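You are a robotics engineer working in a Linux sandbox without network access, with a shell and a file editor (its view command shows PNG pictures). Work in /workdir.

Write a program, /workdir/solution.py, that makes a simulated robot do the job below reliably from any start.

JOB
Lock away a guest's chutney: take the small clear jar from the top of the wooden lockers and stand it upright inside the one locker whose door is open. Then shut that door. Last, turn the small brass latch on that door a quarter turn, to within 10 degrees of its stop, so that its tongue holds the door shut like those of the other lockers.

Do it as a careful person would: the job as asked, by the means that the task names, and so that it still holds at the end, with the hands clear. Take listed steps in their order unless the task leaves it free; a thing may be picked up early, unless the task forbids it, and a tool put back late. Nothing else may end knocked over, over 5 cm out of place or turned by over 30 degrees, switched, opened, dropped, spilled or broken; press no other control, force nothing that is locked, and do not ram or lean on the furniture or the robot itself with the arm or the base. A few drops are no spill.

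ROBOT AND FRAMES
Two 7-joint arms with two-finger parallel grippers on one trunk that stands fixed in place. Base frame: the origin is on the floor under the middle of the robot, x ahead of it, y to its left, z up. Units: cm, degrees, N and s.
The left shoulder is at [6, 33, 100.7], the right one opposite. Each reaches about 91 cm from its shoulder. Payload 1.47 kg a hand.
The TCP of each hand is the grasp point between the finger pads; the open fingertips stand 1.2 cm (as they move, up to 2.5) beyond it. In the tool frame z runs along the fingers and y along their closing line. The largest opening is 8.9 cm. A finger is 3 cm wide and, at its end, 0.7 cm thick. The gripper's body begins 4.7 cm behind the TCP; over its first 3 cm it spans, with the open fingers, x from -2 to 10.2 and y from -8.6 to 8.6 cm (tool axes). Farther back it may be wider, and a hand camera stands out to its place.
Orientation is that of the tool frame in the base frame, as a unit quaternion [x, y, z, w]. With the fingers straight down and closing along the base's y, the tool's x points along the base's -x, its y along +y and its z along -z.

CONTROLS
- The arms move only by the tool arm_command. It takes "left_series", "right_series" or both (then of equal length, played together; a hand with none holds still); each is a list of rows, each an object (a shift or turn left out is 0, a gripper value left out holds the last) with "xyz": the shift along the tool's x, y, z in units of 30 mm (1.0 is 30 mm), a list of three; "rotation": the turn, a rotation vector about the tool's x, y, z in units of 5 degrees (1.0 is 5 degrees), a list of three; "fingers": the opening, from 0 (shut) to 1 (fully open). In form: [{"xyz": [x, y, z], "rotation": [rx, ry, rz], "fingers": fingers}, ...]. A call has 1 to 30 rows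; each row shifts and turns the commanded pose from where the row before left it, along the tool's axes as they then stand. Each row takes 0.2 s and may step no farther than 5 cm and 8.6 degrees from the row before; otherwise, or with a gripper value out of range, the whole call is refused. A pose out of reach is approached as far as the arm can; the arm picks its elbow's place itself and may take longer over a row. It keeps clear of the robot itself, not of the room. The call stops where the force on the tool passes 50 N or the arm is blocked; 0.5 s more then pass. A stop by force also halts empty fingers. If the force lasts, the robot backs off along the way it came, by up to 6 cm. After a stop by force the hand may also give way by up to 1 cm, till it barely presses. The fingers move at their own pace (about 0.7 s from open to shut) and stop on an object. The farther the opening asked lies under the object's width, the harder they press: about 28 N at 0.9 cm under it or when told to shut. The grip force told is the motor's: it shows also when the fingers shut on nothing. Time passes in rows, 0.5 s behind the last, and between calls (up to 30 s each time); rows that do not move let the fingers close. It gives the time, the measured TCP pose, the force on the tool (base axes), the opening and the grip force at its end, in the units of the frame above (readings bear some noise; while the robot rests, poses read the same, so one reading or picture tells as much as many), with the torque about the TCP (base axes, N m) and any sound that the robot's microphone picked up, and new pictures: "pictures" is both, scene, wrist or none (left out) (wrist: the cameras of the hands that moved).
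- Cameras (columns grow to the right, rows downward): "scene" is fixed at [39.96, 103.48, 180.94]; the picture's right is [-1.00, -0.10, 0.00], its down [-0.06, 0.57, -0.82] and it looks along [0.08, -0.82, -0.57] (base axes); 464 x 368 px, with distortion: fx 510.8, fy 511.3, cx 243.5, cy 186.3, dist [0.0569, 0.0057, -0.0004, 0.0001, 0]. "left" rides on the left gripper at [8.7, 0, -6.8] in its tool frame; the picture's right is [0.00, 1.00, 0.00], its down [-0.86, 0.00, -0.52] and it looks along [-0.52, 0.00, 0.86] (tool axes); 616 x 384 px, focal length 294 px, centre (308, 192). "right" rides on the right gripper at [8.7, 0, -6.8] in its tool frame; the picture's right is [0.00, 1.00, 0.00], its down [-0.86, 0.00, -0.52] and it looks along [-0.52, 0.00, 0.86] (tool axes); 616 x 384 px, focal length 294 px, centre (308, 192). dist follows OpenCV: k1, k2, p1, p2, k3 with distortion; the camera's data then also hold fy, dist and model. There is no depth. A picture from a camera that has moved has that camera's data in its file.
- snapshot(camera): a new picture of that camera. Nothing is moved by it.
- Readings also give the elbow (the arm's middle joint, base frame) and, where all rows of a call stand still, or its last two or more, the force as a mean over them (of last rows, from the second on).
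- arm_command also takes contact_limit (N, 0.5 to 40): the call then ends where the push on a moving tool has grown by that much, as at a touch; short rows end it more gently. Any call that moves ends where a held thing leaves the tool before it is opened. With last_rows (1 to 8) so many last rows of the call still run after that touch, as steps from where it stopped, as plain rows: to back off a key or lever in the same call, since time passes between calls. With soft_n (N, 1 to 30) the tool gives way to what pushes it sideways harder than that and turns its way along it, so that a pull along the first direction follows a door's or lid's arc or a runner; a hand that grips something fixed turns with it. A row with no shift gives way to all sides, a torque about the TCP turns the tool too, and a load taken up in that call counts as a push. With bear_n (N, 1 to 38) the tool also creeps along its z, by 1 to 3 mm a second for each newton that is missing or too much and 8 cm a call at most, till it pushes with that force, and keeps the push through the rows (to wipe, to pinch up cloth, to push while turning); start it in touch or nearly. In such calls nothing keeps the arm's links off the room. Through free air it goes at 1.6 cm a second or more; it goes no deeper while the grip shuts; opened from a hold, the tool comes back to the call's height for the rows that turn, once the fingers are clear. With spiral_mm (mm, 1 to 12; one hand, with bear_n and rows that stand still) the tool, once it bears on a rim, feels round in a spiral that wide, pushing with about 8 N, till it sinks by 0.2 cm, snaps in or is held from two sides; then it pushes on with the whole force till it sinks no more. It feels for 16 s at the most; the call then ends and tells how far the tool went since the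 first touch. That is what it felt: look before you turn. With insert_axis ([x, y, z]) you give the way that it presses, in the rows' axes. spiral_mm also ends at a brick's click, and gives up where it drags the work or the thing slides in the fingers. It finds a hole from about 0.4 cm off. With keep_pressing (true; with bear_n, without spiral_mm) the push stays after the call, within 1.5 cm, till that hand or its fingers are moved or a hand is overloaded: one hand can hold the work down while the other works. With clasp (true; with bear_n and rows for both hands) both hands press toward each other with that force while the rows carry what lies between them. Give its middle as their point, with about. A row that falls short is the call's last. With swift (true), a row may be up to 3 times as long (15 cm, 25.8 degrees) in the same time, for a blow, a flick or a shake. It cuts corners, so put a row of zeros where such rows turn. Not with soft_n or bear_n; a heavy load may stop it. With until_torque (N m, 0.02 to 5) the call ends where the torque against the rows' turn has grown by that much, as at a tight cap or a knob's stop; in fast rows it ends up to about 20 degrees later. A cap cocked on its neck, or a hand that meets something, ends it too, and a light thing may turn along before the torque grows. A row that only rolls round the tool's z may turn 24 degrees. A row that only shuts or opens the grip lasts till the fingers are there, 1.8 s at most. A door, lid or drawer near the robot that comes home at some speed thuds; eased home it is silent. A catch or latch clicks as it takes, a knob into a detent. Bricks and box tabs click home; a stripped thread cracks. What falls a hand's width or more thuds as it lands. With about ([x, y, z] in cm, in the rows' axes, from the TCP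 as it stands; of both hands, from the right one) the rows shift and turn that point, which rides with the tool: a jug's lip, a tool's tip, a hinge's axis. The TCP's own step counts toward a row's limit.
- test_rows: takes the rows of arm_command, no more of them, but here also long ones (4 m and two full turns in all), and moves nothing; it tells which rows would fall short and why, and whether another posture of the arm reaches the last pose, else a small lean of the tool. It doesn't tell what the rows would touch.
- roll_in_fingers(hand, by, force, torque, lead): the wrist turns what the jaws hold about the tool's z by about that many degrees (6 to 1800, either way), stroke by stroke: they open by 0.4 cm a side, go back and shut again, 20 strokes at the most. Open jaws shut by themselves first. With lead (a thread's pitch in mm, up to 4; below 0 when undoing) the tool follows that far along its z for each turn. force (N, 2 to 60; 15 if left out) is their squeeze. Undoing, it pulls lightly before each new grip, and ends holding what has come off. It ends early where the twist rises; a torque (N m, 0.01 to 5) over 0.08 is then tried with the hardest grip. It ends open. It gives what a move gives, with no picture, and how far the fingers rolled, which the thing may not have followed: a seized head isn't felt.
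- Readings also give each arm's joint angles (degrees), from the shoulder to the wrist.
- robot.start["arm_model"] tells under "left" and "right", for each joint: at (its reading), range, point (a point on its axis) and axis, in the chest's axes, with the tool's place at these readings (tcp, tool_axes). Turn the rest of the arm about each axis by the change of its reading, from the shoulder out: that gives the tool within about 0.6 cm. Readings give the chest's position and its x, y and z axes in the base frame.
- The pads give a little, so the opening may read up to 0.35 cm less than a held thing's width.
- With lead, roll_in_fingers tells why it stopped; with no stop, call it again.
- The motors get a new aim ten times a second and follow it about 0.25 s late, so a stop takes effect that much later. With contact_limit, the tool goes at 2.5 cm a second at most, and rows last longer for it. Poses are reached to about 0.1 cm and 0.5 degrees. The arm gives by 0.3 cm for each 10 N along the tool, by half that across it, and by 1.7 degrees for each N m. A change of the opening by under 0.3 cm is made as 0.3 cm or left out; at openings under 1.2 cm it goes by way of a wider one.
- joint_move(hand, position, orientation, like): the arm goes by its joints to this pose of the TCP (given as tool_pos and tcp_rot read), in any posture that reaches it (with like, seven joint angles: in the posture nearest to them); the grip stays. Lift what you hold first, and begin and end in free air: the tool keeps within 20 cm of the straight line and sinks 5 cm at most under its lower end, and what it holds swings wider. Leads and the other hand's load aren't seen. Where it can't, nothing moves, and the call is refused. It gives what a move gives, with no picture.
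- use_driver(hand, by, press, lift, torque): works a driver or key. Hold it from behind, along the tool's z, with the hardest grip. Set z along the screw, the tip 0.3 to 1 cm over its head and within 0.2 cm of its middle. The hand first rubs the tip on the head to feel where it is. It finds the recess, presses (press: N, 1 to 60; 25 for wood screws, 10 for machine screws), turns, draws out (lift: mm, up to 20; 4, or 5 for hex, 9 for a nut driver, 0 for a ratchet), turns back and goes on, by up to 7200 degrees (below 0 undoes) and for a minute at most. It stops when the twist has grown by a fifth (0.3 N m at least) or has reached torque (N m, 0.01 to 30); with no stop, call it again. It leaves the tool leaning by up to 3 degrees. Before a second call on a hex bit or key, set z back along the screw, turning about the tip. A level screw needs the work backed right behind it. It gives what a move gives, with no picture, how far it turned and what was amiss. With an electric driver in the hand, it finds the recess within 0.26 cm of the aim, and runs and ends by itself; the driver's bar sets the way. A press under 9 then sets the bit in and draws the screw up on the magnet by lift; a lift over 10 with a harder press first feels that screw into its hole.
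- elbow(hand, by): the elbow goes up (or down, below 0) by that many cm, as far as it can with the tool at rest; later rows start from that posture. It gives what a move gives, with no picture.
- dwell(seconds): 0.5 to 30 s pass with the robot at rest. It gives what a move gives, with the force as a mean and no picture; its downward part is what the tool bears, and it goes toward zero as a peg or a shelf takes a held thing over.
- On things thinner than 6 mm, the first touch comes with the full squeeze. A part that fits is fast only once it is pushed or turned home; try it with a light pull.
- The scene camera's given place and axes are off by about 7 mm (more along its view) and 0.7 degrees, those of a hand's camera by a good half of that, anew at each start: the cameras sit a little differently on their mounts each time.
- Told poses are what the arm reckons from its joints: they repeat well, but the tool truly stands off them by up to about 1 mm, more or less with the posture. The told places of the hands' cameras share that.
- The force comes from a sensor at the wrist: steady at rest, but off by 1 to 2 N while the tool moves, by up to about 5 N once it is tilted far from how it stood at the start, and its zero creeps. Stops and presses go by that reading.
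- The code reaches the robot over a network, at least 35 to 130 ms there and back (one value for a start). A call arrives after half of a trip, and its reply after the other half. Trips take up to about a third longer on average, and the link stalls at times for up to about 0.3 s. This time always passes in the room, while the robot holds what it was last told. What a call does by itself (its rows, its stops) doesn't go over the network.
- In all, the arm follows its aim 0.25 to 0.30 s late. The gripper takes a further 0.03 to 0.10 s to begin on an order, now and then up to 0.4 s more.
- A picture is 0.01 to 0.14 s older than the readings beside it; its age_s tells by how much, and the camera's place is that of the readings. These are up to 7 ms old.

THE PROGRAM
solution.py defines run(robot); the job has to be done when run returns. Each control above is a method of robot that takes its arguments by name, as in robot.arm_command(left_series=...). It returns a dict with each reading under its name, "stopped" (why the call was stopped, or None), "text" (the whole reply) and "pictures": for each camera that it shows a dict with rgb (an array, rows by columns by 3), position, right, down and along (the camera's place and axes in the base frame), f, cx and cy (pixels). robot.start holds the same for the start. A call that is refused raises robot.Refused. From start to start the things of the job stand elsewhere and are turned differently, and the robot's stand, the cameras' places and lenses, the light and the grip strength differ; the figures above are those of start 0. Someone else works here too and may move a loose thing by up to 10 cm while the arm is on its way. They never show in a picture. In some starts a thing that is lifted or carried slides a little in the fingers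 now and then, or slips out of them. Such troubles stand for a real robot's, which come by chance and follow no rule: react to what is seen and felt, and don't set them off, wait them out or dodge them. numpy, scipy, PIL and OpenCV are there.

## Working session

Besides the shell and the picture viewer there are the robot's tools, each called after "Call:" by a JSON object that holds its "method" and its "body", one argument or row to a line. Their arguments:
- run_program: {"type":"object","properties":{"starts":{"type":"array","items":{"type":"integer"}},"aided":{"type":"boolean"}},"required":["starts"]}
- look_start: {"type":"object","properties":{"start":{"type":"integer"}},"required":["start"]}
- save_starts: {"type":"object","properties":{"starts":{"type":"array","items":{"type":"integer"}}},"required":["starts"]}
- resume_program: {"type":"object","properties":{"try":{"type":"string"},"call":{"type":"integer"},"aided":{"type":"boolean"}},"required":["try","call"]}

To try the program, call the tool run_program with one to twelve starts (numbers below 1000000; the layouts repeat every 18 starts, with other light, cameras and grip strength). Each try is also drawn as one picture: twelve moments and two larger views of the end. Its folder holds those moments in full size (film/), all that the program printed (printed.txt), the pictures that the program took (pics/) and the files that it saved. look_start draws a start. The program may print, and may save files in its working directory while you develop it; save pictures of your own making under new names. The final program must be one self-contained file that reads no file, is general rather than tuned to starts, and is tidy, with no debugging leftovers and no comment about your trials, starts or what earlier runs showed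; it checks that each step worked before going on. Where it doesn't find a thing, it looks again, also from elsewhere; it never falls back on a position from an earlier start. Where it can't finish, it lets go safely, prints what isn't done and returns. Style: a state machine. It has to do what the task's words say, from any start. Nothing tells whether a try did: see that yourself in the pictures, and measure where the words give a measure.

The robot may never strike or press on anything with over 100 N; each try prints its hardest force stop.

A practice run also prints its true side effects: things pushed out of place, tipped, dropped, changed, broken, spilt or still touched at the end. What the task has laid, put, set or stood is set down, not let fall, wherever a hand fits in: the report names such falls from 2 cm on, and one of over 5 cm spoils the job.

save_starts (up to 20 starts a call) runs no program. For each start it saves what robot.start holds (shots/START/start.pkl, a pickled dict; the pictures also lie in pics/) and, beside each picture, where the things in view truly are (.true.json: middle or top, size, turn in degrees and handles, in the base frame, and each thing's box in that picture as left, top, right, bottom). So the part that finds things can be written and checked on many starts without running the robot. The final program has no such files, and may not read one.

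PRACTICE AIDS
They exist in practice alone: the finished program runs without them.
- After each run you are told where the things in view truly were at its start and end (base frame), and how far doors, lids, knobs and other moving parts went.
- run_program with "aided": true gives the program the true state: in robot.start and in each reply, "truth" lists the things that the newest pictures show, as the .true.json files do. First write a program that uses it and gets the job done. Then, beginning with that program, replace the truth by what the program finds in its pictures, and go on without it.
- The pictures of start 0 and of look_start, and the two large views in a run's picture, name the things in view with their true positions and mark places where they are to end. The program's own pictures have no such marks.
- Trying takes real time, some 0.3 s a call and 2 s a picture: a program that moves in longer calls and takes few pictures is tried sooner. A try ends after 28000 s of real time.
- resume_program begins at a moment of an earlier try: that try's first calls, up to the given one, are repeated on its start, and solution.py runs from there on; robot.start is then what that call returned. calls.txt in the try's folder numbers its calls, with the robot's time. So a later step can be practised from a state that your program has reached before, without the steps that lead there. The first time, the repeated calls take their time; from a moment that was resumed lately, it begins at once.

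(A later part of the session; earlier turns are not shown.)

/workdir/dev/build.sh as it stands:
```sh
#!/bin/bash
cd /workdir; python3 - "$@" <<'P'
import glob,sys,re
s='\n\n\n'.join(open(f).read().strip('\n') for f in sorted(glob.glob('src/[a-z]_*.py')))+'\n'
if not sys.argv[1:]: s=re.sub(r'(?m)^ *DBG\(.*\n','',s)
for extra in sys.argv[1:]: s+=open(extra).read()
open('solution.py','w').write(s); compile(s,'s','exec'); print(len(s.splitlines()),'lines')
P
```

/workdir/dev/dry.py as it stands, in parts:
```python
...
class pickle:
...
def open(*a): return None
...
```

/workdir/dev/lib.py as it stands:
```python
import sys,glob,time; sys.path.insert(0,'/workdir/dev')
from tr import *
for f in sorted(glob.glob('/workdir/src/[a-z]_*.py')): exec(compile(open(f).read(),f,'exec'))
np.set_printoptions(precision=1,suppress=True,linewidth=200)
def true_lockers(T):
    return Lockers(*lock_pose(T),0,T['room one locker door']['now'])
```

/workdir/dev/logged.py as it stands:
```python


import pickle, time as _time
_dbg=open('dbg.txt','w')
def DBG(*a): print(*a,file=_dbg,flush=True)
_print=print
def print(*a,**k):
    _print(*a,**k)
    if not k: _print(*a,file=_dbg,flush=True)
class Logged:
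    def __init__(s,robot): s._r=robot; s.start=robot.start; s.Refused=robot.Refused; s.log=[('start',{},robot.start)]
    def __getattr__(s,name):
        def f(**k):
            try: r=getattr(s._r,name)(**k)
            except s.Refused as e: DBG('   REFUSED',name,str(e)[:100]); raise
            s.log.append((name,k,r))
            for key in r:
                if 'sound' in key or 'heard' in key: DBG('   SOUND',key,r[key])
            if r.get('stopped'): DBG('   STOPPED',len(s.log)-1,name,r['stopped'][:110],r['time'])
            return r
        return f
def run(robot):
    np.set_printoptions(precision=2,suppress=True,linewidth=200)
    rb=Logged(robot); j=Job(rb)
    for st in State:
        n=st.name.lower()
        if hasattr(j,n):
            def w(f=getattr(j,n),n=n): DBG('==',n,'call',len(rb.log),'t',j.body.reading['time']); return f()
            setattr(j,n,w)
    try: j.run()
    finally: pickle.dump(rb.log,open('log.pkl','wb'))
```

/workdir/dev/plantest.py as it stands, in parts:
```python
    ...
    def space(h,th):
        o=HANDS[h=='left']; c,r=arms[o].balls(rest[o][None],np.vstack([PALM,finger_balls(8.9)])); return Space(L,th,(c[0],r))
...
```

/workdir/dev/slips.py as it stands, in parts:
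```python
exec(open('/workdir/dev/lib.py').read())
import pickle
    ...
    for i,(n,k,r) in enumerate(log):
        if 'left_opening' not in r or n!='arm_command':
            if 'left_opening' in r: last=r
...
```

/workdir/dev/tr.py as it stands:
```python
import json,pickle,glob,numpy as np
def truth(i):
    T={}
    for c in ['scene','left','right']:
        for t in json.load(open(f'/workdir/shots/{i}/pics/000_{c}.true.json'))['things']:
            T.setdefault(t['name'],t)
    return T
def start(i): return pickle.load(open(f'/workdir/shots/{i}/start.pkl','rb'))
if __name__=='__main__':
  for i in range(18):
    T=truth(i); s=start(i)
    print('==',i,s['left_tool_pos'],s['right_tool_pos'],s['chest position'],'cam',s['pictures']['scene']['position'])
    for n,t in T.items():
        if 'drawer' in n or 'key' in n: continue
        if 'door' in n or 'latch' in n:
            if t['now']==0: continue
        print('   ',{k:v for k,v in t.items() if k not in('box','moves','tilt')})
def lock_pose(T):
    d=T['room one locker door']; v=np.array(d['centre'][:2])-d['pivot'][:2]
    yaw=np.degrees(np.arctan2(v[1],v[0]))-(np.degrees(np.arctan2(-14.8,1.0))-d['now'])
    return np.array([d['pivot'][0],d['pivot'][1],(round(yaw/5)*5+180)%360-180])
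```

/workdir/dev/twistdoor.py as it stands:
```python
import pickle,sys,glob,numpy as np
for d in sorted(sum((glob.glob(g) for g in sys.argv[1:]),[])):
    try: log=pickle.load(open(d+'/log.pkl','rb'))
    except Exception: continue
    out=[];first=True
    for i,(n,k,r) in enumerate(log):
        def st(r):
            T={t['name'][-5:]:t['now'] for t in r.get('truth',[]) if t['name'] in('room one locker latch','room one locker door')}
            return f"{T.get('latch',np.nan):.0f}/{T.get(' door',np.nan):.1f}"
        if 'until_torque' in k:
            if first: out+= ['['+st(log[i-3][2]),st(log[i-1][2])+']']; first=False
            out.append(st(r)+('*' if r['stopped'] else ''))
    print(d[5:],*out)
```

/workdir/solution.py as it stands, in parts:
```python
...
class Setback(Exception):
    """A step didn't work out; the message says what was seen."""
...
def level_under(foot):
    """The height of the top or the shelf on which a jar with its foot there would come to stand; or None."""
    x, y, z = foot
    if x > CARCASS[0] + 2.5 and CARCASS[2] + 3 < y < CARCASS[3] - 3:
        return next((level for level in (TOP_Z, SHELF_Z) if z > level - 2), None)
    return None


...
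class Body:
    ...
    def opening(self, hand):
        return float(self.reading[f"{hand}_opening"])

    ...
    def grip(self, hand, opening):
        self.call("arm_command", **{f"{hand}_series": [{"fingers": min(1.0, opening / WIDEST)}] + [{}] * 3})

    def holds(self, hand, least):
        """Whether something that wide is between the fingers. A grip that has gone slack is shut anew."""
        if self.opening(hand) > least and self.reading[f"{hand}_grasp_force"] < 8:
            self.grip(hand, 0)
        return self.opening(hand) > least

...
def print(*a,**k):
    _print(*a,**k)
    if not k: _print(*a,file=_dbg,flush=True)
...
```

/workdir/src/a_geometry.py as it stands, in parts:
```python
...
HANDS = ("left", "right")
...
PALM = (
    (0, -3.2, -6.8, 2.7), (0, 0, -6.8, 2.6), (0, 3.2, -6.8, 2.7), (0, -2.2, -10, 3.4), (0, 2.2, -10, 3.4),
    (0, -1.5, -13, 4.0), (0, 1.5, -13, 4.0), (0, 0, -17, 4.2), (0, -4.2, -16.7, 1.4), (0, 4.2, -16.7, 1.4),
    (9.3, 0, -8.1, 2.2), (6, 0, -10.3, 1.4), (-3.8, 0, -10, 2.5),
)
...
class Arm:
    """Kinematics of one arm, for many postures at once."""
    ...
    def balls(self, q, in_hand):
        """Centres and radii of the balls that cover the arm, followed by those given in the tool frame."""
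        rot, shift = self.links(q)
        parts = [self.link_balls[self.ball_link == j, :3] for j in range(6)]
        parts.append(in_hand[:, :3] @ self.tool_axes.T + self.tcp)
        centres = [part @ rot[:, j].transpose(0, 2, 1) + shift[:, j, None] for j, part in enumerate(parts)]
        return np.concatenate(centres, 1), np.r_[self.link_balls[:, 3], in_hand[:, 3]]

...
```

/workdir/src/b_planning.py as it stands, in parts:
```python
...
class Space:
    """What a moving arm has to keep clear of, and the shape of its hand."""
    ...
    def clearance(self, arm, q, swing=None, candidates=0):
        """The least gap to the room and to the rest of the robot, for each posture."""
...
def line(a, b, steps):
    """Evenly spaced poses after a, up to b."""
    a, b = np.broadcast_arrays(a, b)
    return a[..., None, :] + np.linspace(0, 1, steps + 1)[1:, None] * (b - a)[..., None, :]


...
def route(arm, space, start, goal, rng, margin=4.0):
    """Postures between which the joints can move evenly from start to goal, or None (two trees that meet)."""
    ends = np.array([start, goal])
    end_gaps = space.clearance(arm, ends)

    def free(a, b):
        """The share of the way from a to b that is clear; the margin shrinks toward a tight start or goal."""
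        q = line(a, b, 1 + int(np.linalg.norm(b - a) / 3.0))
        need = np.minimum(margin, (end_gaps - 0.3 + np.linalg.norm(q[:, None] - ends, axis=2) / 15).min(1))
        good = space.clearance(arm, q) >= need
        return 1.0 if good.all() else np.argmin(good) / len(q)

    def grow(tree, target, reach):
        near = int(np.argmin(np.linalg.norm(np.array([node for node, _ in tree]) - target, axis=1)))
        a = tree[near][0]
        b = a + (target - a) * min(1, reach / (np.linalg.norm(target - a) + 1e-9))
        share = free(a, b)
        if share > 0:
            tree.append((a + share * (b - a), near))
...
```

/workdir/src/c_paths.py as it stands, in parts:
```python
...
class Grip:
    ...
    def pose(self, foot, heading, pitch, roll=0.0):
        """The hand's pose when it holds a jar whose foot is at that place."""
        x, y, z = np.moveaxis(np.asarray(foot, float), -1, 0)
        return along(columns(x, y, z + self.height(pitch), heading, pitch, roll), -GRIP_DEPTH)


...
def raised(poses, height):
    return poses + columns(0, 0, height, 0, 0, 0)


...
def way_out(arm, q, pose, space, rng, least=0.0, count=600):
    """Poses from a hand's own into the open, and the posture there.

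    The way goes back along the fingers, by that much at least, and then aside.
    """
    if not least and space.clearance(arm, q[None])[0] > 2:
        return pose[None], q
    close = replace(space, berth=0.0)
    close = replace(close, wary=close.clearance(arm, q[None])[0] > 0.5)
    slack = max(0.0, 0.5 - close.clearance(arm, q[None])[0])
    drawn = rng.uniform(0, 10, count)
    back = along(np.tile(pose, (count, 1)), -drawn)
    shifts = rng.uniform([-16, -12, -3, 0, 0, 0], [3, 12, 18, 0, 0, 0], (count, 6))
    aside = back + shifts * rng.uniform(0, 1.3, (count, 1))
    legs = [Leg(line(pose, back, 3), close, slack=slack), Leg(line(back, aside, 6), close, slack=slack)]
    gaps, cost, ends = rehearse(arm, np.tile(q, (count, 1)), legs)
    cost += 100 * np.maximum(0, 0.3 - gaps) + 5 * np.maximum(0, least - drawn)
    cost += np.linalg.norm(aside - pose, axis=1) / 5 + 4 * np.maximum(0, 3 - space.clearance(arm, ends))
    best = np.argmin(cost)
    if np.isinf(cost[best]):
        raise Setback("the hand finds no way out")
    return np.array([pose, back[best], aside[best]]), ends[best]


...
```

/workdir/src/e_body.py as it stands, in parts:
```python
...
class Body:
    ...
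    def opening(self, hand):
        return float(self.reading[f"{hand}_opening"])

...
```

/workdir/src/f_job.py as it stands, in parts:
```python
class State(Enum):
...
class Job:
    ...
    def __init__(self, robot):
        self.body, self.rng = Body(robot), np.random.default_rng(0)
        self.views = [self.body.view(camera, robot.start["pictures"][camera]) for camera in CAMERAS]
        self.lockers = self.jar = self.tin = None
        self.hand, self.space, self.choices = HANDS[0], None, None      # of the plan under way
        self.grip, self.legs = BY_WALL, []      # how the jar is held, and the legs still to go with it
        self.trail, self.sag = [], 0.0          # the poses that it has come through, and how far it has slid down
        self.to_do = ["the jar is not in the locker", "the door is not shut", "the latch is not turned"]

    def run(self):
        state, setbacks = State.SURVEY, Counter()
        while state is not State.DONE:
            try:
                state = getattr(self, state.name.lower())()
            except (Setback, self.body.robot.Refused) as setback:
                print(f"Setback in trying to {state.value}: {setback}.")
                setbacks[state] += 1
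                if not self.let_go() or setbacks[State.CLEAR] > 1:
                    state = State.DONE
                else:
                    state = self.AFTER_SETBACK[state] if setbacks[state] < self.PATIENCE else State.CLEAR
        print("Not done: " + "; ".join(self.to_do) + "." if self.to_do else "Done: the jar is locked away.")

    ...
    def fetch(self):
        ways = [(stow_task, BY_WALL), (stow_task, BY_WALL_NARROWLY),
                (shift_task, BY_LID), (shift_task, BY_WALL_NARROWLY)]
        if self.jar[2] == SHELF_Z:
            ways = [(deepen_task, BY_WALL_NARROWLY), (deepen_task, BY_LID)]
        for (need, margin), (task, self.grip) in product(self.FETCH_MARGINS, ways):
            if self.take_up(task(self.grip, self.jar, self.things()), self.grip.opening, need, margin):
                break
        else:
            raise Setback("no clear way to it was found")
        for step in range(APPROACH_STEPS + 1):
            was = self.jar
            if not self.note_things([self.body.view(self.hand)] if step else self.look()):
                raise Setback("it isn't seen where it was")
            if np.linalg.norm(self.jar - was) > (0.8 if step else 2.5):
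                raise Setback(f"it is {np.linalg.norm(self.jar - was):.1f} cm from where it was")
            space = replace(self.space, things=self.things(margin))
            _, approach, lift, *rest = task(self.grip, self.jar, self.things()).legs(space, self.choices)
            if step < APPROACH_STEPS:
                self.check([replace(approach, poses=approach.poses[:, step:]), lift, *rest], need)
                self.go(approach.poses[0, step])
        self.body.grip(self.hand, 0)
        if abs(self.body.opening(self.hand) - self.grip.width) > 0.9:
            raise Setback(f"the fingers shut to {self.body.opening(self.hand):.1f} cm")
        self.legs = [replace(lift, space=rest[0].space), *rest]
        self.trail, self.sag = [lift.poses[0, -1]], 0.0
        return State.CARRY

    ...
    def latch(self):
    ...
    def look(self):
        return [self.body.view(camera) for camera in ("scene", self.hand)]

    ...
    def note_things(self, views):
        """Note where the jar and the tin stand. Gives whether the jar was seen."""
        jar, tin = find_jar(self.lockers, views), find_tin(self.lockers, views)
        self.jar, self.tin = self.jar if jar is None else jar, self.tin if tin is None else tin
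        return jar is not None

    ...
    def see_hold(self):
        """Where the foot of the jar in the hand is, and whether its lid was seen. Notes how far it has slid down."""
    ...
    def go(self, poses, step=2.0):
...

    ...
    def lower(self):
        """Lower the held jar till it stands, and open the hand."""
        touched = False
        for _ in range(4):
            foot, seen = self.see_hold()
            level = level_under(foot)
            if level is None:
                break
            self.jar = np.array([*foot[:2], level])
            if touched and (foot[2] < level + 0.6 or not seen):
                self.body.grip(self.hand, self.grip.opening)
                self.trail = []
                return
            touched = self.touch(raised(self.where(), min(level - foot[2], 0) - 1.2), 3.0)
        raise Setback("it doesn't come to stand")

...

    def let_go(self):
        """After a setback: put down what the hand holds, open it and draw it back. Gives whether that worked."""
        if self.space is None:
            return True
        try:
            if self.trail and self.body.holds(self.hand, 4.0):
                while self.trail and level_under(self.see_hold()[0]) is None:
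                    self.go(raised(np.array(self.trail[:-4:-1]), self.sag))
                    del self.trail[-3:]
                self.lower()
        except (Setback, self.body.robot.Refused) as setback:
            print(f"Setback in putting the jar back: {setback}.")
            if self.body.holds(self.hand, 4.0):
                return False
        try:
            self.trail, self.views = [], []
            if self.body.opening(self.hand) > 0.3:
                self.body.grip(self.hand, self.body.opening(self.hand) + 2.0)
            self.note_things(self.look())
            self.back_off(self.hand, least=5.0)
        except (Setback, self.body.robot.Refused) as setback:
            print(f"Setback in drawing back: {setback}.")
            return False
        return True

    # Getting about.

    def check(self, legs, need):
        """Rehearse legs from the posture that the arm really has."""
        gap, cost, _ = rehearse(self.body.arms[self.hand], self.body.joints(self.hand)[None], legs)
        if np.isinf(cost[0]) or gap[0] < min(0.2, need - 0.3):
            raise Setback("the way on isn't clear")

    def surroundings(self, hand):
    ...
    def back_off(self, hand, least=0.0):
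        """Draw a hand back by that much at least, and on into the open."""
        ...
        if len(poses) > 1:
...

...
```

```bash
cd /workdir; cat > /tmp/ed.py <<'P'
def edit(f,pairs):
    s=open(f).read()
    for a,b in pairs:
        assert s.count(a)==1,(f,a,s.count(a)); s=s.replace(a,b)
    open(f,'w').write(s)
P
cat > /tmp/e2.py <<'P'
exec(open('/tmp/ed.py').read())
edit('src/b_planning.py',[
("""    ends = np.array([start, goal])
    end_gaps = space.clearance(arm, ends)

    def free(a, b):
        \"\"\"The share of the way from a to b that is clear; the margin shrinks toward a tight start or goal.\"\"\"
        q = line(a, b, 1 + int(np.linalg.norm(b - a) / 3.0))
        need = np.minimum(margin, (end_gaps - 0.3 + np.linalg.norm(q[:, None] - ends, axis=2) / 15).min(1))
        good = space.clearance(arm, q) >= need
""","""    ends = np.array([start, goal])
    limits = [(kind, kind.clearance(arm, ends) - 0.3) for kind in (space, replace(space, berth=0.0))]

    def free(a, b):
        \"\"\"The share of the way from a to b that is clear; the margin shrinks toward a tight start or goal.\"\"\"
        q = line(a, b, 1 + int(np.linalg.norm(b - a) / 3.0))
        growth = np.linalg.norm(q[:, None] - ends, axis=2) / 15
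        good = np.all([kind.clearance(arm, q) >= np.minimum(margin, (gaps + growth).min(1)) for kind, gaps in limits], 0)
"""),
])
edit('src/c_paths.py',[
("""    if np.isinf(cost[best]):
        raise Setback("the hand finds no way out")
    return np.array([pose, back[best], aside[best]]), ends[best]
""","""    return (np.array([pose, back[best], aside[best]]), ends[best]) if np.isfinite(cost[best]) else (pose[None], q)
"""),
("The way goes back along the fingers, by that much at least, and then aside.\n","The way goes back along the fingers, by that much at least, and then aside. Where there is none, the hand stays.\n"),
])
s=open('src/f_job.py').read()
old=s[s.index("    def let_go(self"):s.index("    # Getting about.")]
edit('src/f_job.py',[
(old,'''    def put_back(self):
        """Retrace the way till the held jar is over the top or the shelf, and set it down there."""
        while self.trail and level_under(self.see_hold()[0]) is None:
            self.go(raised(np.array(self.trail[:-4:-1]), self.sag))
            del self.trail[-3:]
        self.lower()

    def let_go(self):
        """After a setback: put down what the hand holds, open it and draw it back. Gives whether that worked."""
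        for _ in range(4):
            try:
                if self.laden and self.body.holds(self.hand, 4.0):
                    self.put_back()
                self.laden, self.views = False, []
                if self.body.opening(self.hand) > 0.3:
                    self.body.grip(self.hand, self.body.opening(self.hand) + 2.0)
                self.note_things(self.look())
                self.back_off(self.hand, least=5.0)
                return True
            except self.mishaps as mishap:
                print(f"Setback in letting go: {mishap}.")
        return False

'''),
("""        self.trail, self.sag = [], 0.0          # the poses""","""        self.laden = False                      # whether the hand has the jar
        self.trail, self.sag = [], 0.0          # the poses"""),
("""        self.lockers = self.jar = self.tin = None
""","""        self.mishaps = Setback, robot.Refused, ValueError, cv2.error
        self.lockers = self.jar = self.tin = None
"""),
("""            except (Setback, self.body.robot.Refused) as setback:
                print(f"Setback in trying to {state.value}: {setback}.")
                setbacks[state] += 1
                if not self.let_go() or setbacks[State.CLEAR] > 1:
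""","""            except self.mishaps as mishap:
                print(f"Setback in trying to {state.value}: {mishap}.")
                setbacks[state] += 1
                if (self.space is not None and not self.let_go()) or setbacks[State.CLEAR] > 2:
"""),
("        self.trail, self.sag = [lift.poses[0, -1]], 0.0\n","        self.laden, self.trail, self.sag = True, [lift.poses[0, -1]], 0.0\n"),
("""                self.trail = []
                return
""","""                self.laden = False
                return
"""),
])
P
python3 /tmp/e2.py; dev/build.sh; awk 'length>120{print FNR":"length": "$0}' solution.py; export OMP_NUM_THREADS=1; python3 dev/simjob.py 0 1 2 3 4 5 6 7 8 > /tmp/s1.txt & python3 dev/simjob.py 9 10 11 12 13 14 15 16 17 > /tmp/s2.txt; wait; cat /tmp/s1.txt /tmp/s2.txt
```

```text
1532 lines
392:121:         good = np.all([kind.clearance(arm, q) >= np.minimum(margin, (gaps + growth).min(1)) for kind, gaps in limits], 0)
0 stow8.9/1.2r ok jm 68 16s l6:2:6,9 r6:4:3,3 r6:6:3,11 l6:2:9,3 l6:3:3,9 r6:5:11,3 r6:5:3,12
1 stow8.9/1.2l ok jm 40 13s r6:2:12,10 l6:3:10,3 l6:4:5,3 l6:3:3,3 l6:5:3,10
2 stow8.9/1.2r ok jm 45 14s l6:2:8,11 r6:2:10,3 r6:6:3,10 l6:2:11,2 l6:4:3,3 l6:4:3,10
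3 stow8.9/1.2r ok jm 58 14s l6:2:6,9 r6:4:3,3 r6:5:3,7 l6:2:9,2 l6:3:3,9 r6:6:7,3 r6:4:3,4
4 stow8.9/1.2r ok jm 46 17s l6:2:12,10 r6:4:13,3 r6:4:3,12 l6:2:10,2 l6:3:3,3 l6:6:3,11
5 stow8.9/1.2r ok jm 69 17s l6:2:6,9 r6:5:3,3 r6:6:3,6 l6:2:9,3 l6:3:3,9 r6:6:6,3 r6:4:3,6
6 stow8.9/1.2l ok jm 44 13s r6:2:11,10 l6:4:10,3 l6:5:4,3 l6:4:3,3 l6:6:4,10
7 stow8.9/1.2r ok jm 54 12s l6:2:5,6 r6:6:3,3 r6:6:3,9 l6:2:6,3 l6:2:2,6 r6:4:10,3 r6:4:3,9
8 stow8.9/1.2l ok jm 55 14s r6:2:8,11 l6:2:7,3 l6:5:4,3 l6:3:2,10 r6:4:11,6 r6:3:7,11
9 stow8.9/1.2l ok jm 48 12s r6:2:5,9 l6:3:11,3 l6:5:5,3 l6:3:2,11 r6:4:9,5 r6:4:5,11
10 stow8.9/1.2l ok jm 41 13s r6:2:8,11 l6:3:12,3 l6:4:6,3 l6:3:3,3 l6:4:3,11
11 stow8.9/1.2r ok jm 46 17s l6:2:6,9 r6:6:3,3 r6:6:3,6 l6:2:9,3 l6:3:3,4 l6:3:3,9
12 shift7.2/1.2r stow8.9/1.2r ok jm 36 22s l6:2:5,5 r6:3:3,3 r6:3:3,3 r6:5:4,2 r6:3:3,3 r6:4:3,11
13 stow8.9/1.2r ok jm 48 28s l6:2:9,10 r6:3:12,3 r6:None:3,10 r6:None:3,10 r3:4:3,10 l6:2:10,3 l6:6:3,3 l6:5:3,11
14 stow8.9/1.2r ok jm 47 15s l6:2:12,11 r6:3:9,3 r6:4:5,10 l6:2:11,3 l6:4:3,3 l6:6:4,10
15 stow8.9/1.2l ok jm 45 13s r6:2:-1,7 l6:4:8,3 l6:3:2,2 l6:7:2,-3 l6:4:3,11
16 stow8.9/1.2r ok jm 48 20s l6:2:10,11 r6:3:13,3 r6:4:3,12 l6:2:11,3 l6:6:3,3 l6:5:3,11
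17 shift7.2/1.2l stow8.9/1.2l ok jm 41 22s r6:2:13,10 l6:3:12,3 l6:3:3,3 l6:4:6,3 l6:3:3,3 l6:3:3,11
```

```bash
cd /workdir; cat > /tmp/e3.py <<'P'
exec(open('/tmp/ed.py').read())
edit('src/b_planning.py',[
("""        growth = np.linalg.norm(q[:, None] - ends, axis=2) / 15
        good = np.all([kind.clearance(arm, q) >= np.minimum(margin, (gaps + growth).min(1)) for kind, gaps in limits], 0)
""","""        grown = np.linalg.norm(q[:, None] - ends, axis=2) / 15
        good = np.all([kind.clearance(arm, q) >= np.minimum(margin, (gaps + grown).min(1)) for kind, gaps in limits], 0)
""")])
P
python3 /tmp/e3.py; dev/build.sh dev/logged.py
```

```text
1569 lines
```

Call:
{"method": "run_program", "body": {
  "starts": [16,33,51,26,44,34],
  "aided": true
}}

```text
start 16: the program ran to its end; ended at 172 s after 122 calls; force stops 0; side effects: none; picture: runs/018_start16/film.png
truly, at the start (base frame, cm): chutney jar middle [74.0, -0.2, 110.5], turned 152.0 degrees; room one locker top [71.8, 3.0, 73.6], turned 0.0 degrees; room one locker door middle [42.5, 15.7, 88.8], turned to 85.0 degrees (shut 0.0, open 95.0); room one locker latch middle [30.5, 15.3, 92.3], turned to 90.0 degrees (shut 0.0, open 90.0); jackfruit tin middle [68.5, 9.0, 111.1], turned 0.0 degrees; room two locker door middle [58.2, -26.8, 88.8], turned to 0.0 degrees (shut 0.0, open 95.0); room five drawer middle [74.1, -35.7, 123.0], slid to 0.0 (shut 0.0, open 8.9); room three drawer middle [74.1, -35.7, 131.7], slid to 0.0 (shut 0.0, open 8.9); room seven drawer middle [74.1, -35.7, 114.3], slid to 0.0 (shut 0.0, open 8.9)
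truly, at the end (base frame, cm): room one locker door middle [58.2, 3.2, 88.8], turned to 0.0 degrees (shut 0.0, open 95.0); room one locker latch middle [57.6, -9.1, 92.6], turned to 0.0 degrees (shut 0.0, open 90.0)
truly, parts that move: room one locker door turns from 0 (shut) to 95 (open) degrees: 85 at the start, -0 to 85 on the way, 0 at the end; room one locker latch turns from 0 (shut) to 90 (open) degrees: 90 at the start, -0 to 90 on the way, 0 at the end; room two locker door turns from 0 (shut) to 95 (open) degrees: 0 at the start, 0 to 0 on the way, 0 at the end; room five drawer slides from 0 (shut) to 89 (open) mm: 0 at the start, 0 to 0 on the way, 0 at the end; room three drawer slides from 0 (shut) to 89 (open) mm: 0 at the start, 0 to 0 on the way, 0 at the end; room seven drawer slides from 0 (shut) to 89 (open) mm: 0 at the start, 0 to 0 on the way, 0 at the end; room one drawer slides from 0 (shut) to 89 (open) mm: 0 at the start, 0 to 0 on the way, 0 at the end; room two locker latch turns from 0 (shut) to 90 (open) degrees: 0 at the start, 0 to 0 on the way, 0 at the end
Done: the jar is locked away.

start 33: the program ran to its end; ended at 251 s after 212 calls; force stops 0; side effects: none; picture: runs/018_start33/film.png
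truly, at the start (base frame, cm): chutney jar middle [69.6, 21.5, 110.5], turned 92.0 degrees; room one locker top [66.8, 43.0, 73.6], turned 0.0 degrees; room one locker door middle [37.5, 55.7, 88.8], turned to 85.0 degrees (shut 0.0, open 95.0); room one locker latch middle [25.5, 55.3, 92.3], turned to 90.0 degrees (shut 0.0, open 90.0); room five drawer middle [69.1, 4.3, 123.0], slid to 0.0 (shut 0.0, open 8.9); room two locker latch middle [52.6, 0.9, 92.6], turned to 0.0 degrees (shut 0.0, open 90.0); room three drawer middle [69.1, 4.3, 131.7], slid to 0.0 (shut 0.0, open 8.9); room seven drawer middle [69.1, 4.3, 114.3], slid to 0.0 (shut 0.0, open 8.9); room one drawer middle [69.1, 4.3, 140.4], slid to 0.0 (shut 0.0, open 8.9); room six drawer middle [69.1, -15.9, 123.0], slid to 0.0 (shut 0.0, open 8.9); room four drawer middle [69.1, -15.9, 131.7], slid to 0.0 (shut 0.0, open 8.9); room eight drawer middle [69.1, -15.9, 114.3], slid to 0.0 (shut 0.0, open 8.9); room two locker door middle [53.2, 13.2, 88.8], turned to 0.0 degrees (shut 0.0, open 95.0); room two drawer middle [69.1, -15.9, 140.4], slid to 0.0 (shut 0.0, open 8.9); room three locker door middle [53.2, -16.8, 88.8], turned to 0.0 degrees (shut 0.0, open 95.0)
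truly, at the end (base frame, cm): room one locker door middle [53.2, 43.2, 88.8], turned to 0.0 degrees (shut 0.0, open 95.0); room one locker latch middle [52.6, 30.9, 92.6], turned to -0.0 degrees (shut 0.0, open 90.0); room two drawer middle [69.1, -15.9, 140.4], slid to 0.0 (shut 0.0, open 8.9); room four drawer middle [69.1, -15.9, 131.7], slid to 0.0 (shut 0.0, open 8.9); room six drawer middle [69.1, -15.9, 123.0], slid to 0.0 (shut 0.0, open 8.9)
truly, parts that move: room one locker door turns from 0 (shut) to 95 (open) degrees: 85 at the start, -0 to 85 on the way, 0 at the end; room one locker latch turns from 0 (shut) to 90 (open) degrees: 90 at the start, -0 to 90 on the way, -0 at the end; room five drawer slides from 0 (shut) to 89 (open) mm: 0 at the start, 0 to 0 on the way, 0 at the end; room two locker latch turns from 0 (shut) to 90 (open) degrees: 0 at the start, 0 to 0 on the way, 0 at the end; room three drawer slides from 0 (shut) to 89 (open) mm: 0 at the start, 0 to 0 on the way, 0 at the end; room seven drawer slides from 0 (shut) to 89 (open) mm: 0 at the start, 0 to 0 on the way, 0 at the end; room one drawer slides from 0 (shut) to 89 (open) mm: 0 at the start, 0 to 0 on the way, 0 at the end; room six drawer slides from 0 (shut) to 89 (open) mm: 0 at the start, 0 to 0 on the way, 0 at the end
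Setback in trying to carry the jar: it has slid down 3.2 cm in the fingers.
Setback in trying to carry the jar: the left hand ended 0.0 cm short (stopped in row 3 (left hand): the held thing left the tool; the commanded pose is now the measured one).
Setback in trying to carry the jar: the left hand ended 0.1 cm short (stopped in row 3 (left hand): the held thing left the tool; the commanded pose is now the measured one).
Setback in trying to take the jar: it is 9.4 cm from where it was.
Done: the jar is locked away.

start 51: the program ran to its end; ended at 207 s after 119 calls; force stops 0; side effects: none; picture: runs/018_start51/film.png
truly, at the start (base frame, cm): chutney jar middle [69.6, 21.5, 110.5], turned 92.0 degrees; room one locker top [66.8, 43.0, 73.6], turned 0.0 degrees; room one locker door middle [37.5, 55.7, 88.8], turned to 85.0 degrees (shut 0.0, open 95.0); room one locker latch middle [25.5, 55.3, 92.3], turned to 90.0 degrees (shut 0.0, open 90.0); room five drawer middle [69.1, 4.3, 123.0], slid to 0.0 (shut 0.0, open 8.9); room two locker latch middle [52.6, 0.9, 92.6], turned to 0.0 degrees (shut 0.0, open 90.0); room three drawer middle [69.1, 4.3, 131.7], slid to 0.0 (shut 0.0, open 8.9); jackfruit tin middle [66.8, 36.0, 111.1], turned 0.0 degrees; room seven drawer middle [69.1, 4.3, 114.3], slid to 0.0 (shut 0.0, open 8.9); room six drawer middle [69.1, -15.9, 123.0], slid to 0.0 (shut 0.0, open 8.9); room one drawer middle [69.1, 4.3, 140.4], slid to 0.0 (shut 0.0, open 8.9); room four drawer middle [69.1, -15.9, 131.7], slid to 0.0 (shut 0.0, open 8.9); room eight drawer middle [69.1, -15.9, 114.3], slid to 0.0 (shut 0.0, open 8.9); room two locker door middle [53.2, 13.2, 88.8], turned to 0.0 degrees (shut 0.0,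 open 95.0); room three locker door middle [53.2, -16.8, 88.8], turned to 0.0 degrees (shut 0.0, open 95.0)
truly, at the end (base frame, cm): room one locker door middle [53.2, 43.2, 88.8], turned to 0.0 degrees (shut 0.0, open 95.0); room one locker latch middle [52.6, 30.9, 92.6], turned to 0.0 degrees (shut 0.0, open 90.0); room two drawer middle [69.1, -15.9, 140.4], slid to 0.0 (shut 0.0, open 8.9); room four drawer middle [69.1, -15.9, 131.7], slid to 0.0 (shut 0.0, open 8.9); room six drawer middle [69.1, -15.9, 123.0], slid to 0.0 (shut 0.0, open 8.9)
truly, parts that move: room one locker door turns from 0 (shut) to 95 (open) degrees: 85 at the start, -0 to 85 on the way, 0 at the end; room one locker latch turns from 0 (shut) to 90 (open) degrees: 90 at the start, -0 to 90 on the way, 0 at the end; room five drawer slides from 0 (shut) to 89 (open) mm: 0 at the start, 0 to 0 on the way, 0 at the end; room two locker latch turns from 0 (shut) to 90 (open) degrees: 0 at the start, 0 to 0 on the way, 0 at the end; room three drawer slides from 0 (shut) to 89 (open) mm: 0 at the start, 0 to 0 on the way, 0 at the end; room seven drawer slides from 0 (shut) to 89 (open) mm: 0 at the start, 0 to 0 on the way, 0 at the end; room six drawer slides from 0 (shut) to 89 (open) mm: 0 at the start, 0 to 0 on the way, 0 at the end; room one drawer slides from 0 (shut) to 89 (open) mm: 0 at the start, 0 to 0 on the way, 0 at the end
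Done: the jar is locked away.

start 26: the program ran to its end; ended at 187 s after 130 calls; force stops 0; side effects: none; picture: runs/018_start26/film.png
truly, at the start (base frame, cm): chutney jar middle [60.7, 38.4, 110.5], turned -104.0 degrees; room one locker top [66.8, 38.0, 73.6], turned 0.0 degrees; room one locker door middle [37.5, 50.7, 88.8], turned to 85.0 degrees (shut 0.0, open 95.0); room one locker latch middle [25.5, 50.3, 92.3], turned to 90.0 degrees (shut 0.0, open 90.0); room five drawer middle [69.1, -0.7, 123.0], slid to 0.0 (shut 0.0, open 8.9); room three drawer middle [69.1, -0.7, 131.7], slid to 0.0 (shut 0.0, open 8.9); room seven drawer middle [69.1, -0.7, 114.3], slid to 0.0 (shut 0.0, open 8.9); room one drawer middle [69.1, -0.7, 140.4], slid to 0.0 (shut 0.0, open 8.9); room two locker latch middle [52.6, -4.1, 92.6], turned to 0.0 degrees (shut 0.0, open 90.0); room two locker door middle [53.2, 8.2, 88.8], turned to 0.0 degrees (shut 0.0, open 95.0); room six drawer middle [69.1, -20.9, 123.0], slid to 0.0 (shut 0.0, open 8.9); room eight drawer middle [69.1, -20.9, 114.3], slid to 0.0 (shut 0.0, open 8.9)
truly, at the end (base frame, cm): chutney jar middle [62.3, 41.6, 78.5], turned -132.0 degrees; room one locker top [66.8, 38.0, 73.6], turned 0.0 degrees; room one locker door middle [53.2, 38.2, 88.8], turned to 0.0 degrees (shut 0.0, open 95.0); room one locker latch middle [52.6, 25.9, 92.6], turned to -0.0 degrees (shut 0.0, open 90.0); room six drawer middle [69.1, -20.9, 123.0], slid to 0.0 (shut 0.0, open 8.9)
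truly, parts that move: room one locker door turns from 0 (shut) to 95 (open) degrees: 85 at the start, -0 to 85 on the way, 0 at the end; room one locker latch turns from 0 (shut) to 90 (open) degrees: 90 at the start, -0 to 90 on the way, -0 at the end; room five drawer slides from 0 (shut) to 89 (open) mm: 0 at the start, 0 to 0 on the way, 0 at the end; room three drawer slides from 0 (shut) to 89 (open) mm: 0 at the start, 0 to 0 on the way, 0 at the end; room seven drawer slides from 0 (shut) to 89 (open) mm: 0 at the start, 0 to 0 on the way, 0 at the end; room one drawer slides from 0 (shut) to 89 (open) mm: 0 at the start, 0 to 0 on the way, 0 at the end; room two locker latch turns from 0 (shut) to 90 (open) degrees: 0 at the start, 0 to 0 on the way, 0 at the end; room two locker door turns from 0 (shut) to 95 (open) degrees: 0 at the start, 0 to 0 on the way, 0 at the end
Setback in trying to take the jar: it is 5.8 cm from where it was.
Done: the jar is locked away.

start 44: the program ran to its end; ended at 152 s after 104 calls; force stops 0; side effects: none; picture: runs/018_start44/film.png
truly, at the start (base frame, cm): chutney jar middle [60.7, 38.4, 110.5], turned -104.0 degrees; room one locker top [66.8, 38.0, 73.6], turned 0.0 degrees; room one locker door middle [37.5, 50.7, 88.8], turned to 85.0 degrees (shut 0.0, open 95.0); room one locker latch middle [25.5, 50.3, 92.3], turned to 90.0 degrees (shut 0.0, open 90.0); room five drawer middle [69.1, -0.7, 123.0], slid to 0.0 (shut 0.0, open 8.9); room two locker latch middle [52.6, -4.1, 92.6], turned to 0.0 degrees (shut 0.0, open 90.0); room three drawer middle [69.1, -0.7, 131.7], slid to 0.0 (shut 0.0, open 8.9); room seven drawer middle [69.1, -0.7, 114.3], slid to 0.0 (shut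 0.0, open 8.9); room two locker door middle [53.2, 8.2, 88.8], turned to 0.0 degrees (shut 0.0, open 95.0); room six drawer middle [69.1, -20.9, 123.0], slid to 0.0 (shut 0.0, open 8.9); room eight drawer middle [69.1, -20.9, 114.3], slid to 0.0 (shut 0.0, open 8.9)
truly, at the end (base frame, cm): chutney jar middle [63.6, 42.3, 78.5], turned -105.0 degrees; room one locker top [66.8, 38.0, 73.6], turned 0.0 degrees; room one locker door middle [53.2, 38.2, 88.8], turned to -0.0 degrees (shut 0.0, open 95.0); room one locker latch middle [52.6, 25.9, 92.6], turned to -0.0 degrees (shut 0.0, open 90.0); room two drawer middle [69.1, -20.9, 140.4], slid to 0.0 (shut 0.0, open 8.9); room four drawer middle [69.1, -20.9, 131.7], slid to 0.0 (shut 0.0, open 8.9); room six drawer middle [69.1, -20.9, 123.0], slid to 0.0 (shut 0.0, open 8.9)
truly, parts that move: room one locker door turns from 0 (shut) to 95 (open) degrees: 85 at the start, -0 to 85 on the way, -0 at the end; room one locker latch turns from 0 (shut) to 90 (open) degrees: 90 at the start, -0 to 90 on the way, -0 at the end; room five drawer slides from 0 (shut) to 89 (open) mm: 0 at the start, 0 to 0 on the way, 0 at the end; room two locker latch turns from 0 (shut) to 90 (open) degrees: 0 at the start, 0 to 0 on the way, 0 at the end; room three drawer slides from 0 (shut) to 89 (open) mm: 0 at the start, 0 to 0 on the way, 0 at the end; room seven drawer slides from 0 (shut) to 89 (open) mm: 0 at the start, 0 to 0 on the way, 0 at the end; room two locker door turns from 0 (shut) to 95 (open) degrees: 0 at the start, 0 to 0 on the way, 0 at the end; room six drawer slides from 0 (shut) to 89 (open) mm: 0 at the start, 0 to 0 on the way, 0 at the end
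Done: the jar is locked away.

start 34: the program ran to its end; ended at 180 s after 115 calls; force stops 0; side effects: none; picture: runs/018_start34/film.png
truly, at the start (base frame, cm): chutney jar middle [74.0, -0.2, 110.5], turned 152.0 degrees; room one locker top [71.8, 3.0, 73.6], turned 0.0 degrees; room one locker door middle [42.5, 15.7, 88.8], turned to 85.0 degrees (shut 0.0, open 95.0); room one locker latch middle [30.5, 15.3, 92.3], turned to 90.0 degrees (shut 0.0, open 90.0); jackfruit tin middle [68.5, 9.0, 111.1], turned 0.0 degrees
truly, at the end (base frame, cm): room one locker door middle [58.2, 3.2, 88.8], turned to 0.0 degrees (shut 0.0, open 95.0); room one locker latch middle [57.6, -9.1, 92.6], turned to 0.0 degrees (shut 0.0, open 90.0)
truly, parts that move: room one locker door turns from 0 (shut) to 95 (open) degrees: 85 at the start, -0 to 85 on the way, 0 at the end; room one locker latch turns from 0 (shut) to 90 (open) degrees: 90 at the start, 0 to 90 on the way, 0 at the end; room three drawer slides from 0 (shut) to 89 (open) mm: 0 at the start, 0 to 0 on the way, 0 at the end; room five drawer slides from 0 (shut) to 89 (open) mm: 0 at the start, 0 to 0 on the way, 0 at the end; room seven drawer slides from 0 (shut) to 89 (open) mm: 0 at the start, 0 to 0 on the way, 0 at the end; room two locker door turns from 0 (shut) to 95 (open) degrees: 0 at the start, 0 to 0 on the way, 0 at the end; room two locker latch turns from 0 (shut) to 90 (open) degrees: 0 at the start, 0 to 0 on the way, 0 at the end; room four locker latch turns from 0 (shut) to 90 (open) degrees: 0 at the start, 0 to 0 on the way, 0 at the end
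Done: the jar is locked away.
```

```bash
cd /workdir; python3 dev/slips.py 'runs/01[78]*'; python3 dev/twistdoor.py 'runs/018*'; grep -c REFUSED runs/018*/dbg.txt; grep -H "route.*None" runs/018*/dbg.txt; for s in 33 51; do sed -n '/== latch/,$p' runs/018_start$s/dbg.txt | cut -c1-150; done
```

```text
017_start16
  26 t+0.0..0.8 rows 1 [ 16.3 -18.5 109.8]->[ 16.3 -18.4 112.6] slid 2.8 jar [ 16.5 -18.2 105.6] tilt 0 op 6.12 gf 3.1  
  79 t+0.0..2.0 rows 1 [ 20.   -9.6 115.4]->[ 20.   -9.4 119.2] slid 3.4 jar [ 20.  -10.7 106.1] tilt 16 op 0.0 gf 17.3 row 1 (left hand): the held thing left the tool;  
018_start16
  28 t+0.9..2.4 rows 3 [ 16.3 -18.4 112.6]->[ 14.4 -20.9 113.7] slid 0.4 jar [ 14.7 -20.6 109.2] tilt 1 op 6.12 gf 22.4  
018_start33
  23 t+0.0..0.8 rows 1 [ 17.1 -36.1 111.8]->[ 17.  -36.1 114.8] slid 2.9 jar [ 17.4 -36.7 105.7] tilt 0 op 5.79 gf 2.3  
  56 t+1.5..3.2 rows 3 [ 17.1 -36.4 114.9]->[ 15.  -34.3 116.4] slid 4.5 jar [ 15.3 -34.6 105.7] tilt 2 op 5.15 gf 25.7 row 3 (left hand): the held thing left the tool;  
  88 t+0.8..2.4 rows 3 [ 14.8 -34.7 114.4]->[ 11.8 -34.4 117. ] slid 5.4 jar [ 13.2 -35.  105.8] tilt 6 op 5.2 gf 24.8 row 3 (left hand): the held thing left the tool;  
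  143 t+7.8..9.5 rows 5 [ -7.  -14.4  84.7]->[ 10.5 -10.8  82.7] slid 0.6 jar [ 10.9 -10.7  76. ] tilt 0 op 6.11 gf 25.6  
018_start44
  28 t+4.5..7.7 rows 12 [ -7.1 -28.5 115.9]->[ -7.2 -16.1  82.8] slid 0.5 jar [ -6.5 -15.8  78.2] tilt 2 op 6.13 gf 27.4  
018_start16 [90/-0.0 90/0.0] 76/-0.0 62/-0.0 48/-0.0 34/-0.0 20/-0.0 6/-0.0 1/-0.0 -0/-0.0*
018_start26 [90/-0.0 90/0.3] 76/0.0 62/-0.0 48/-0.0 34/-0.0 20/-0.0 6/-0.0 1/-0.0 -0/-0.0*
018_start33 [90/-0.0 90/0.0] 76/-0.0 62/-0.0 48/-0.0 34/-0.0 20/-0.0 6/-0.0 1/-0.0 -0/0.0*
018_start34 [90/-0.0 90/-0.0] 76/-0.0 62/-0.0 48/-0.0 34/-0.0 20/-0.0 6/-0.0 2/-0.0 0/-0.0*
018_start44 [90/-0.0 87/0.1] 73/-0.0 59/-0.0 45/-0.0 31/-0.0 17/-0.0 3/-0.0 -0/-0.0*
018_start51 [90/-0.0 87/0.0] 73/-0.0 59/-0.0 45/-0.0 31/-0.0 17/-0.0 3/-0.0 -0/0.0*
runs/018_start16/dbg.txt:0
runs/018_start26/dbg.txt:0
runs/018_start33/dbg.txt:0
runs/018_start34/dbg.txt:0
runs/018_start44/dbg.txt:0
runs/018_start51/dbg.txt:0
runs/018_start34/dbg.txt:   route left 6.0 None [ 2.82 11.48 11.48]
runs/018_start51/dbg.txt:   route left 6.0 None [ 2.55 -1.58 -3.57]
runs/018_start51/dbg.txt:   route left 6.0 None [ 2.55 -1.58 -3.57]
runs/018_start51/dbg.txt:   route left 3.0 None [ 2.55 -1.58 -3.57]
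== latch call 165 t 185.0
   plan left [-16.79   0.98   4.85] [ 104.42   59.25  -49.47  169.51 -116.78   81.91   47.1 ] 19.9 3.0
   route left 6.0 4 [ 2.39  2.61 -3.08]
   STOPPED 196 arm_command stopped in row 4 (left hand): the torque grew by the amount asked; the commanded pose is now the measured one 228.8
== clear call 200 t 231.9
   route left 6.0 5 [ 3.21 11.04 11.04]
Done: the jar is locked away.
== latch call 57 t 89.9
   plan left [-7.59  0.97  4.33] [ 90.57 103.32 -48.2  170.18  49.78 -81.42 -84.35] 17.9 2.5
   route left 6.0 None [ 2.55 -1.58 -3.57]
   route left 6.0 None [ 2.55 -1.58 -3.57]
   route left 3.0 None [ 2.55 -1.58 -3.57]
   route left 0.0 6 [ 2.55 -1.58 -3.57]
   plan left [-0.05  0.8   4.33] [ 60.   -60.28 -97.07 177.55 156.36  61.95 -55.48] 18.2 2.4
   route left 6.0 6 [ 1.9  -3.67 -3.67]
   STOPPED 96 arm_command stopped in row 5 (left hand): the torque grew by the amount asked; the commanded pose is now the measured one 172.1
== clear call 100 t 175.4
   route left 6.0 5 [-0.77  9.08  9.08]
Done: the jar is locked away.
```

```bash
cd /workdir; python3 - <<'P'
import glob,re,pickle,numpy as np
for d in sorted(glob.glob('runs/01[4-8]*'),key=lambda d:int(d.split('start')[1])%18):
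    log=pickle.load(open(d+'/log.pkl','rb')); txt=open(d+'/dbg.txt').read()
    m=re.findall(r'== latch.*\n +plan (\w+) \[([^\]]*)\] \[([^\]]*)\] (\S+)',txt)
    mx={h:max(r[h+'_joint angles'][3] for n,k,r in log if h+'_joint angles' in r) for h in('left','right')}
    stray=sum(1 for n,k,r in log if n=='joint_move' and np.abs(np.array(k['like'])-r[k['hand']+'_joint angles']).max()>20)
    print(int(d.split('start')[1])%18,d[5:],[(a,float(b.split()[0]),round(float(c.split()[3])),e) for a,b,c,e in m],mx,'ref',txt.count('REFUSED'),'stray',stray)
P
```

```text
0 016_start18 [('right', -0.06, 98, '3.9')] {'left': 125.1, 'right': 113.1} ref 0 stray 0
0 015_start36 [('left', 0.09, 129, '3.8')] {'left': 133.9, 'right': 107.8} ref 0 stray 1
1 016_start19 [('left', -0.01, 122, '4.5')] {'left': 155.4, 'right': 79.4} ref 0 stray 1
2 016_start20 [('left', 0.07, 104, '3.6')] {'left': 154.7, 'right': 156.2} ref 0 stray 0
3 017_start39 [('right', -0.03, 113, '4.3')] {'left': 119.2, 'right': 115.9} ref 0 stray 1
3 015_start39 [('right', 0.02, 113, '4.3')] {'left': 124.4, 'right': 116.1} ref 0 stray 1
3 016_start21 [('left', 0.04, 129, '4.3')] {'left': 159.8, 'right': 132.9} ref 0 stray 1
4 016_start22 [('left', 0.09, 123, '4.6')] {'left': 153.0, 'right': 94.6} ref 0 stray 1
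5 014_start5 [('right', 0.04, 121, '4.9')] {'left': 123.9, 'right': 123.9} ref 0 stray 0
5 015_start41 [('right', -0.05, 122, '4.7')] {'left': 127.7, 'right': 130.8} ref 0 stray 0
6 016_start24 [] {'left': 119.7, 'right': 153.7} ref 0 stray 1
7 016_start25 [('right', -0.05, 125, '4.4')] {'left': 123.6, 'right': 126.0} ref 0 stray 1
8 018_start44 [('right', -2.86, 89, '10.4')] {'left': 169.0, 'right': 152.1} ref 0 stray 0
8 015_start26 [('right', -4.37, 88, '12.9')] {'left': 172.1, 'right': 161.3} ref 3 stray 1
8 018_start26 [('right', -2.85, 89, '10.6')] {'left': 172.9, 'right': 133.1} ref 0 stray 0
9 016_start27 [('right', -1.39, 85, '7.5'), ('right', -1.72, 85, '5.1')] {'left': 175.3, 'right': 149.8} ref 0 stray 0
9 017_start27 [('right', -0.05, 85, '6.4')] {'left': 173.0, 'right': 114.8} ref 0 stray 0
10 014_start10 [('left', -0.03, 104, '4.4')] {'left': 160.7, 'right': 76.5} ref 0 stray 0
11 015_start29 [('left', -0.1, 129, '4.1')] {'left': 130.7, 'right': 132.2} ref 0 stray 0
11 014_start11 [('right', -0.07, 122, '5.4'), ('right', -0.04, 122, '3.6')] {'left': 132.8, 'right': 128.0} ref 0 stray 0
12 014_start12 [('right', 0.22, 153, '6.2')] {'left': 37.2, 'right': 165.9} ref 0 stray 0
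13 014_start13 [('left', -0.19, 103, '4.9'), ('left', 0.06, 104, '4.0')] {'left': 156.7, 'right': 153.5} ref 2 stray 0
15 017_start33 [('left', -9.48, 168, '17.4')] {'left': 167.0, 'right': 70.2} ref 1 stray 1
15 018_start33 [('left', -16.79, 170, '19.9')] {'left': 172.0, 'right': 70.2} ref 0 stray 0
15 018_start51 [('left', -7.59, 170, '17.9')] {'left': 177.8, 'right': 70.4} ref 0 stray 1
15 015_start33 [('left', -9.64, 168, '17.5')] {'left': 171.9, 'right': 70.2} ref 0 stray 1
16 017_start16 [] {'left': 89.0, 'right': 102.1} ref 0 stray 0
16 018_start16 [('left', -0.46, 103, '5.1')] {'left': 141.3, 'right': 161.2} ref 0 stray 1
16 018_start34 [('left', 0.51, 103, '4.4')] {'left': 146.8, 'right': 161.7} ref 0 stray 1
17 014_start17 [('left', 0.0, 122, '5.5')] {'left': 150.9, 'right': 81.6} ref 0 stray 2
```

```bash
cd /workdir; python3 - <<'P'
exec(open('/workdir/dev/lib.py').read())
import pickle
np.set_printoptions(precision=0,suppress=True,linewidth=200)
for d in sorted(glob.glob('runs/01[5-8]*')):
    log=pickle.load(open(d+'/log.pkl','rb'))
    L=true_lockers({t['name']:t for t in log[0][2]['truth']}); arms={h:Arm(log[0][2],h) for h in HANDS}; last=log[0][2]
    for i,(n,k,r) in enumerate(log):
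        if n=='joint_move':
            h=k['hand']; q=np.array(r[h+'_joint angles']); e=np.array(k['like'])-q
            if np.abs(e).max()>20:
                door=[t['now'] for t in r['truth'] if t['name']=='room one locker door'] or [85]
                sp=Space(replace(L,swing=door[0]),opening=r[h+'_opening']); q0=np.array(last[h+'_joint angles'])
                c=arms[h].balls(np.array([q,k['like']]),np.array(PALM))[0]
                print(d[5:],i,h,'from',q0,'like',np.array(k['like']),'err',e,'dt %.1f'%(r['time']-last['time']),'clr',sp.clearance(arms[h],np.array([q0,k['like'],q])),'dev %.1f'%np.linalg.norm(c[0]-c[1],axis=1).max())
        if 'time' in r and 'left_opening' in r: last=r
P
```

```text
015_start26 51 left from [  78.  -32.  -81.  137.   77.  110. -124.] like [  71.  -54.  -73.  129.   69.  116. -133.] err [ 61. -49. -37.   2. -23. -47.   9.] dt 2.1 clr [5. 4. 0.] dev 24.9
015_start33 184 left from [-40.   4. -26. 105.  22.  57. 134.] like [-65.  -2. -12.  94.  16.  72. 138.] err [-20.   0.  20.  -0.   1.   0.  -1.] dt 2.0 clr [18. 17. 17.] dev 2.9
015_start36 85 right from [  72.   88. -145.   91.   74.  100.    9.] like [  65.   82. -140.   80.   87.   97.   -6.] err [-17.  22. -21.  -8.  45.  16. -22.] dt 6.7 clr [4. 5. 0.] dev 13.7
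015_start39 78 right from [-67. -22.  81.  80. -37. 106. 133.] like [-55. -32.  86.  92. -55.  82. 141.] err [-66. -40.  34.   2.  36. -32.  -8.] dt 2.3 clr [ 5.  4. 11.] dev 16.5
016_start19 70 left from [  68.  -48.  -44.  122. -130.  -31.   88.] like [  65.  -67.  -44.  120. -145.  -38.   82.] err [ 23. -19.   3.  -5. -34.  20.  27.] dt 1.5 clr [12. 11.  8.] dev 13.1
016_start21 62 right from [-65. -31.  92.  90. -20.  44. 132.] like [-67. -52.  88.  83. -47.  41. 145.] err [-84. -82.  23.   0.  80. -57.  -2.] dt 2.9 clr [ 6.  4. 15.] dev 26.3
016_start22 70 left from [  61.  -53.  -48.  122. -141.  -39.   84.] like [  61.  -71.  -53.  121. -157.  -50.   79.] err [ 25. -30.   7.  -6. -37.  22.  36.] dt 2.4 clr [11.  9.  5.] dev 17.3
016_start24 55 right from [-41. -39.  14. 100.  49.  86. -88.] like [-41. -49.  20. 121.  74.  68. -61.] err [ 34.  12.  -5.   1. -20. -27.   2.] dt 1.6 clr [9. 8. 4.] dev 14.5
016_start25 70 right from [-74. -42.  94.  66. -30. 113. 124.] like [-63. -42.  92.  85. -51.  96. 101.] err [-111.  -58.   74.    2.   41.  -35.  -10.] dt 3.2 clr [4. 5. 8.] dev 17.6
017_start33 64 left from [ 94.  75. -28. 163.  58. -68.  76.] like [102.  91. -46. 165.  57. -70.  76.] err [25. 21. -7.  4.  4. 24. 20.] dt 1.3 clr [-0.  3.  1.] dev 16.7
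017_start39 85 right from [-81. -36.  19.  80. -13. 122. 137.] like [-85. -52.  39.  99. -25. 124. 152.] err [-24. -14.   2.   3.   8. -10. -18.] dt 1.4 clr [6. 4. 4.] dev 10.2
018_start16 118 left from [ 22.   2. -14.  64.   9.  65.  47.] like [-7. -1.  2. 58.  6. 78. 50.] err [-22.  -0.  21.   0.   0.  -0.   0.] dt 1.5 clr [16. 17. 16.] dev 3.0
018_start34 49 right from [ 44.  -3.  -7.  93.  44. -28. -23.] like [ 12.  -3.   9.  79.  37. -17. -26.] err [-23.  -1.  20.   2.  -8.   0.  10.] dt 1.5 clr [13. 14. 14.] dev 3.2
018_start51 64 left from [ 85.  64. -63. 165.  65. -19. -98.] like [  94.   83.  -73.  165.   74.  -24. -109.] err [ 64.  62. -50.   7.   6.  67.  31.] dt 2.2 clr [5. 5. 2.] dev 36.4
```

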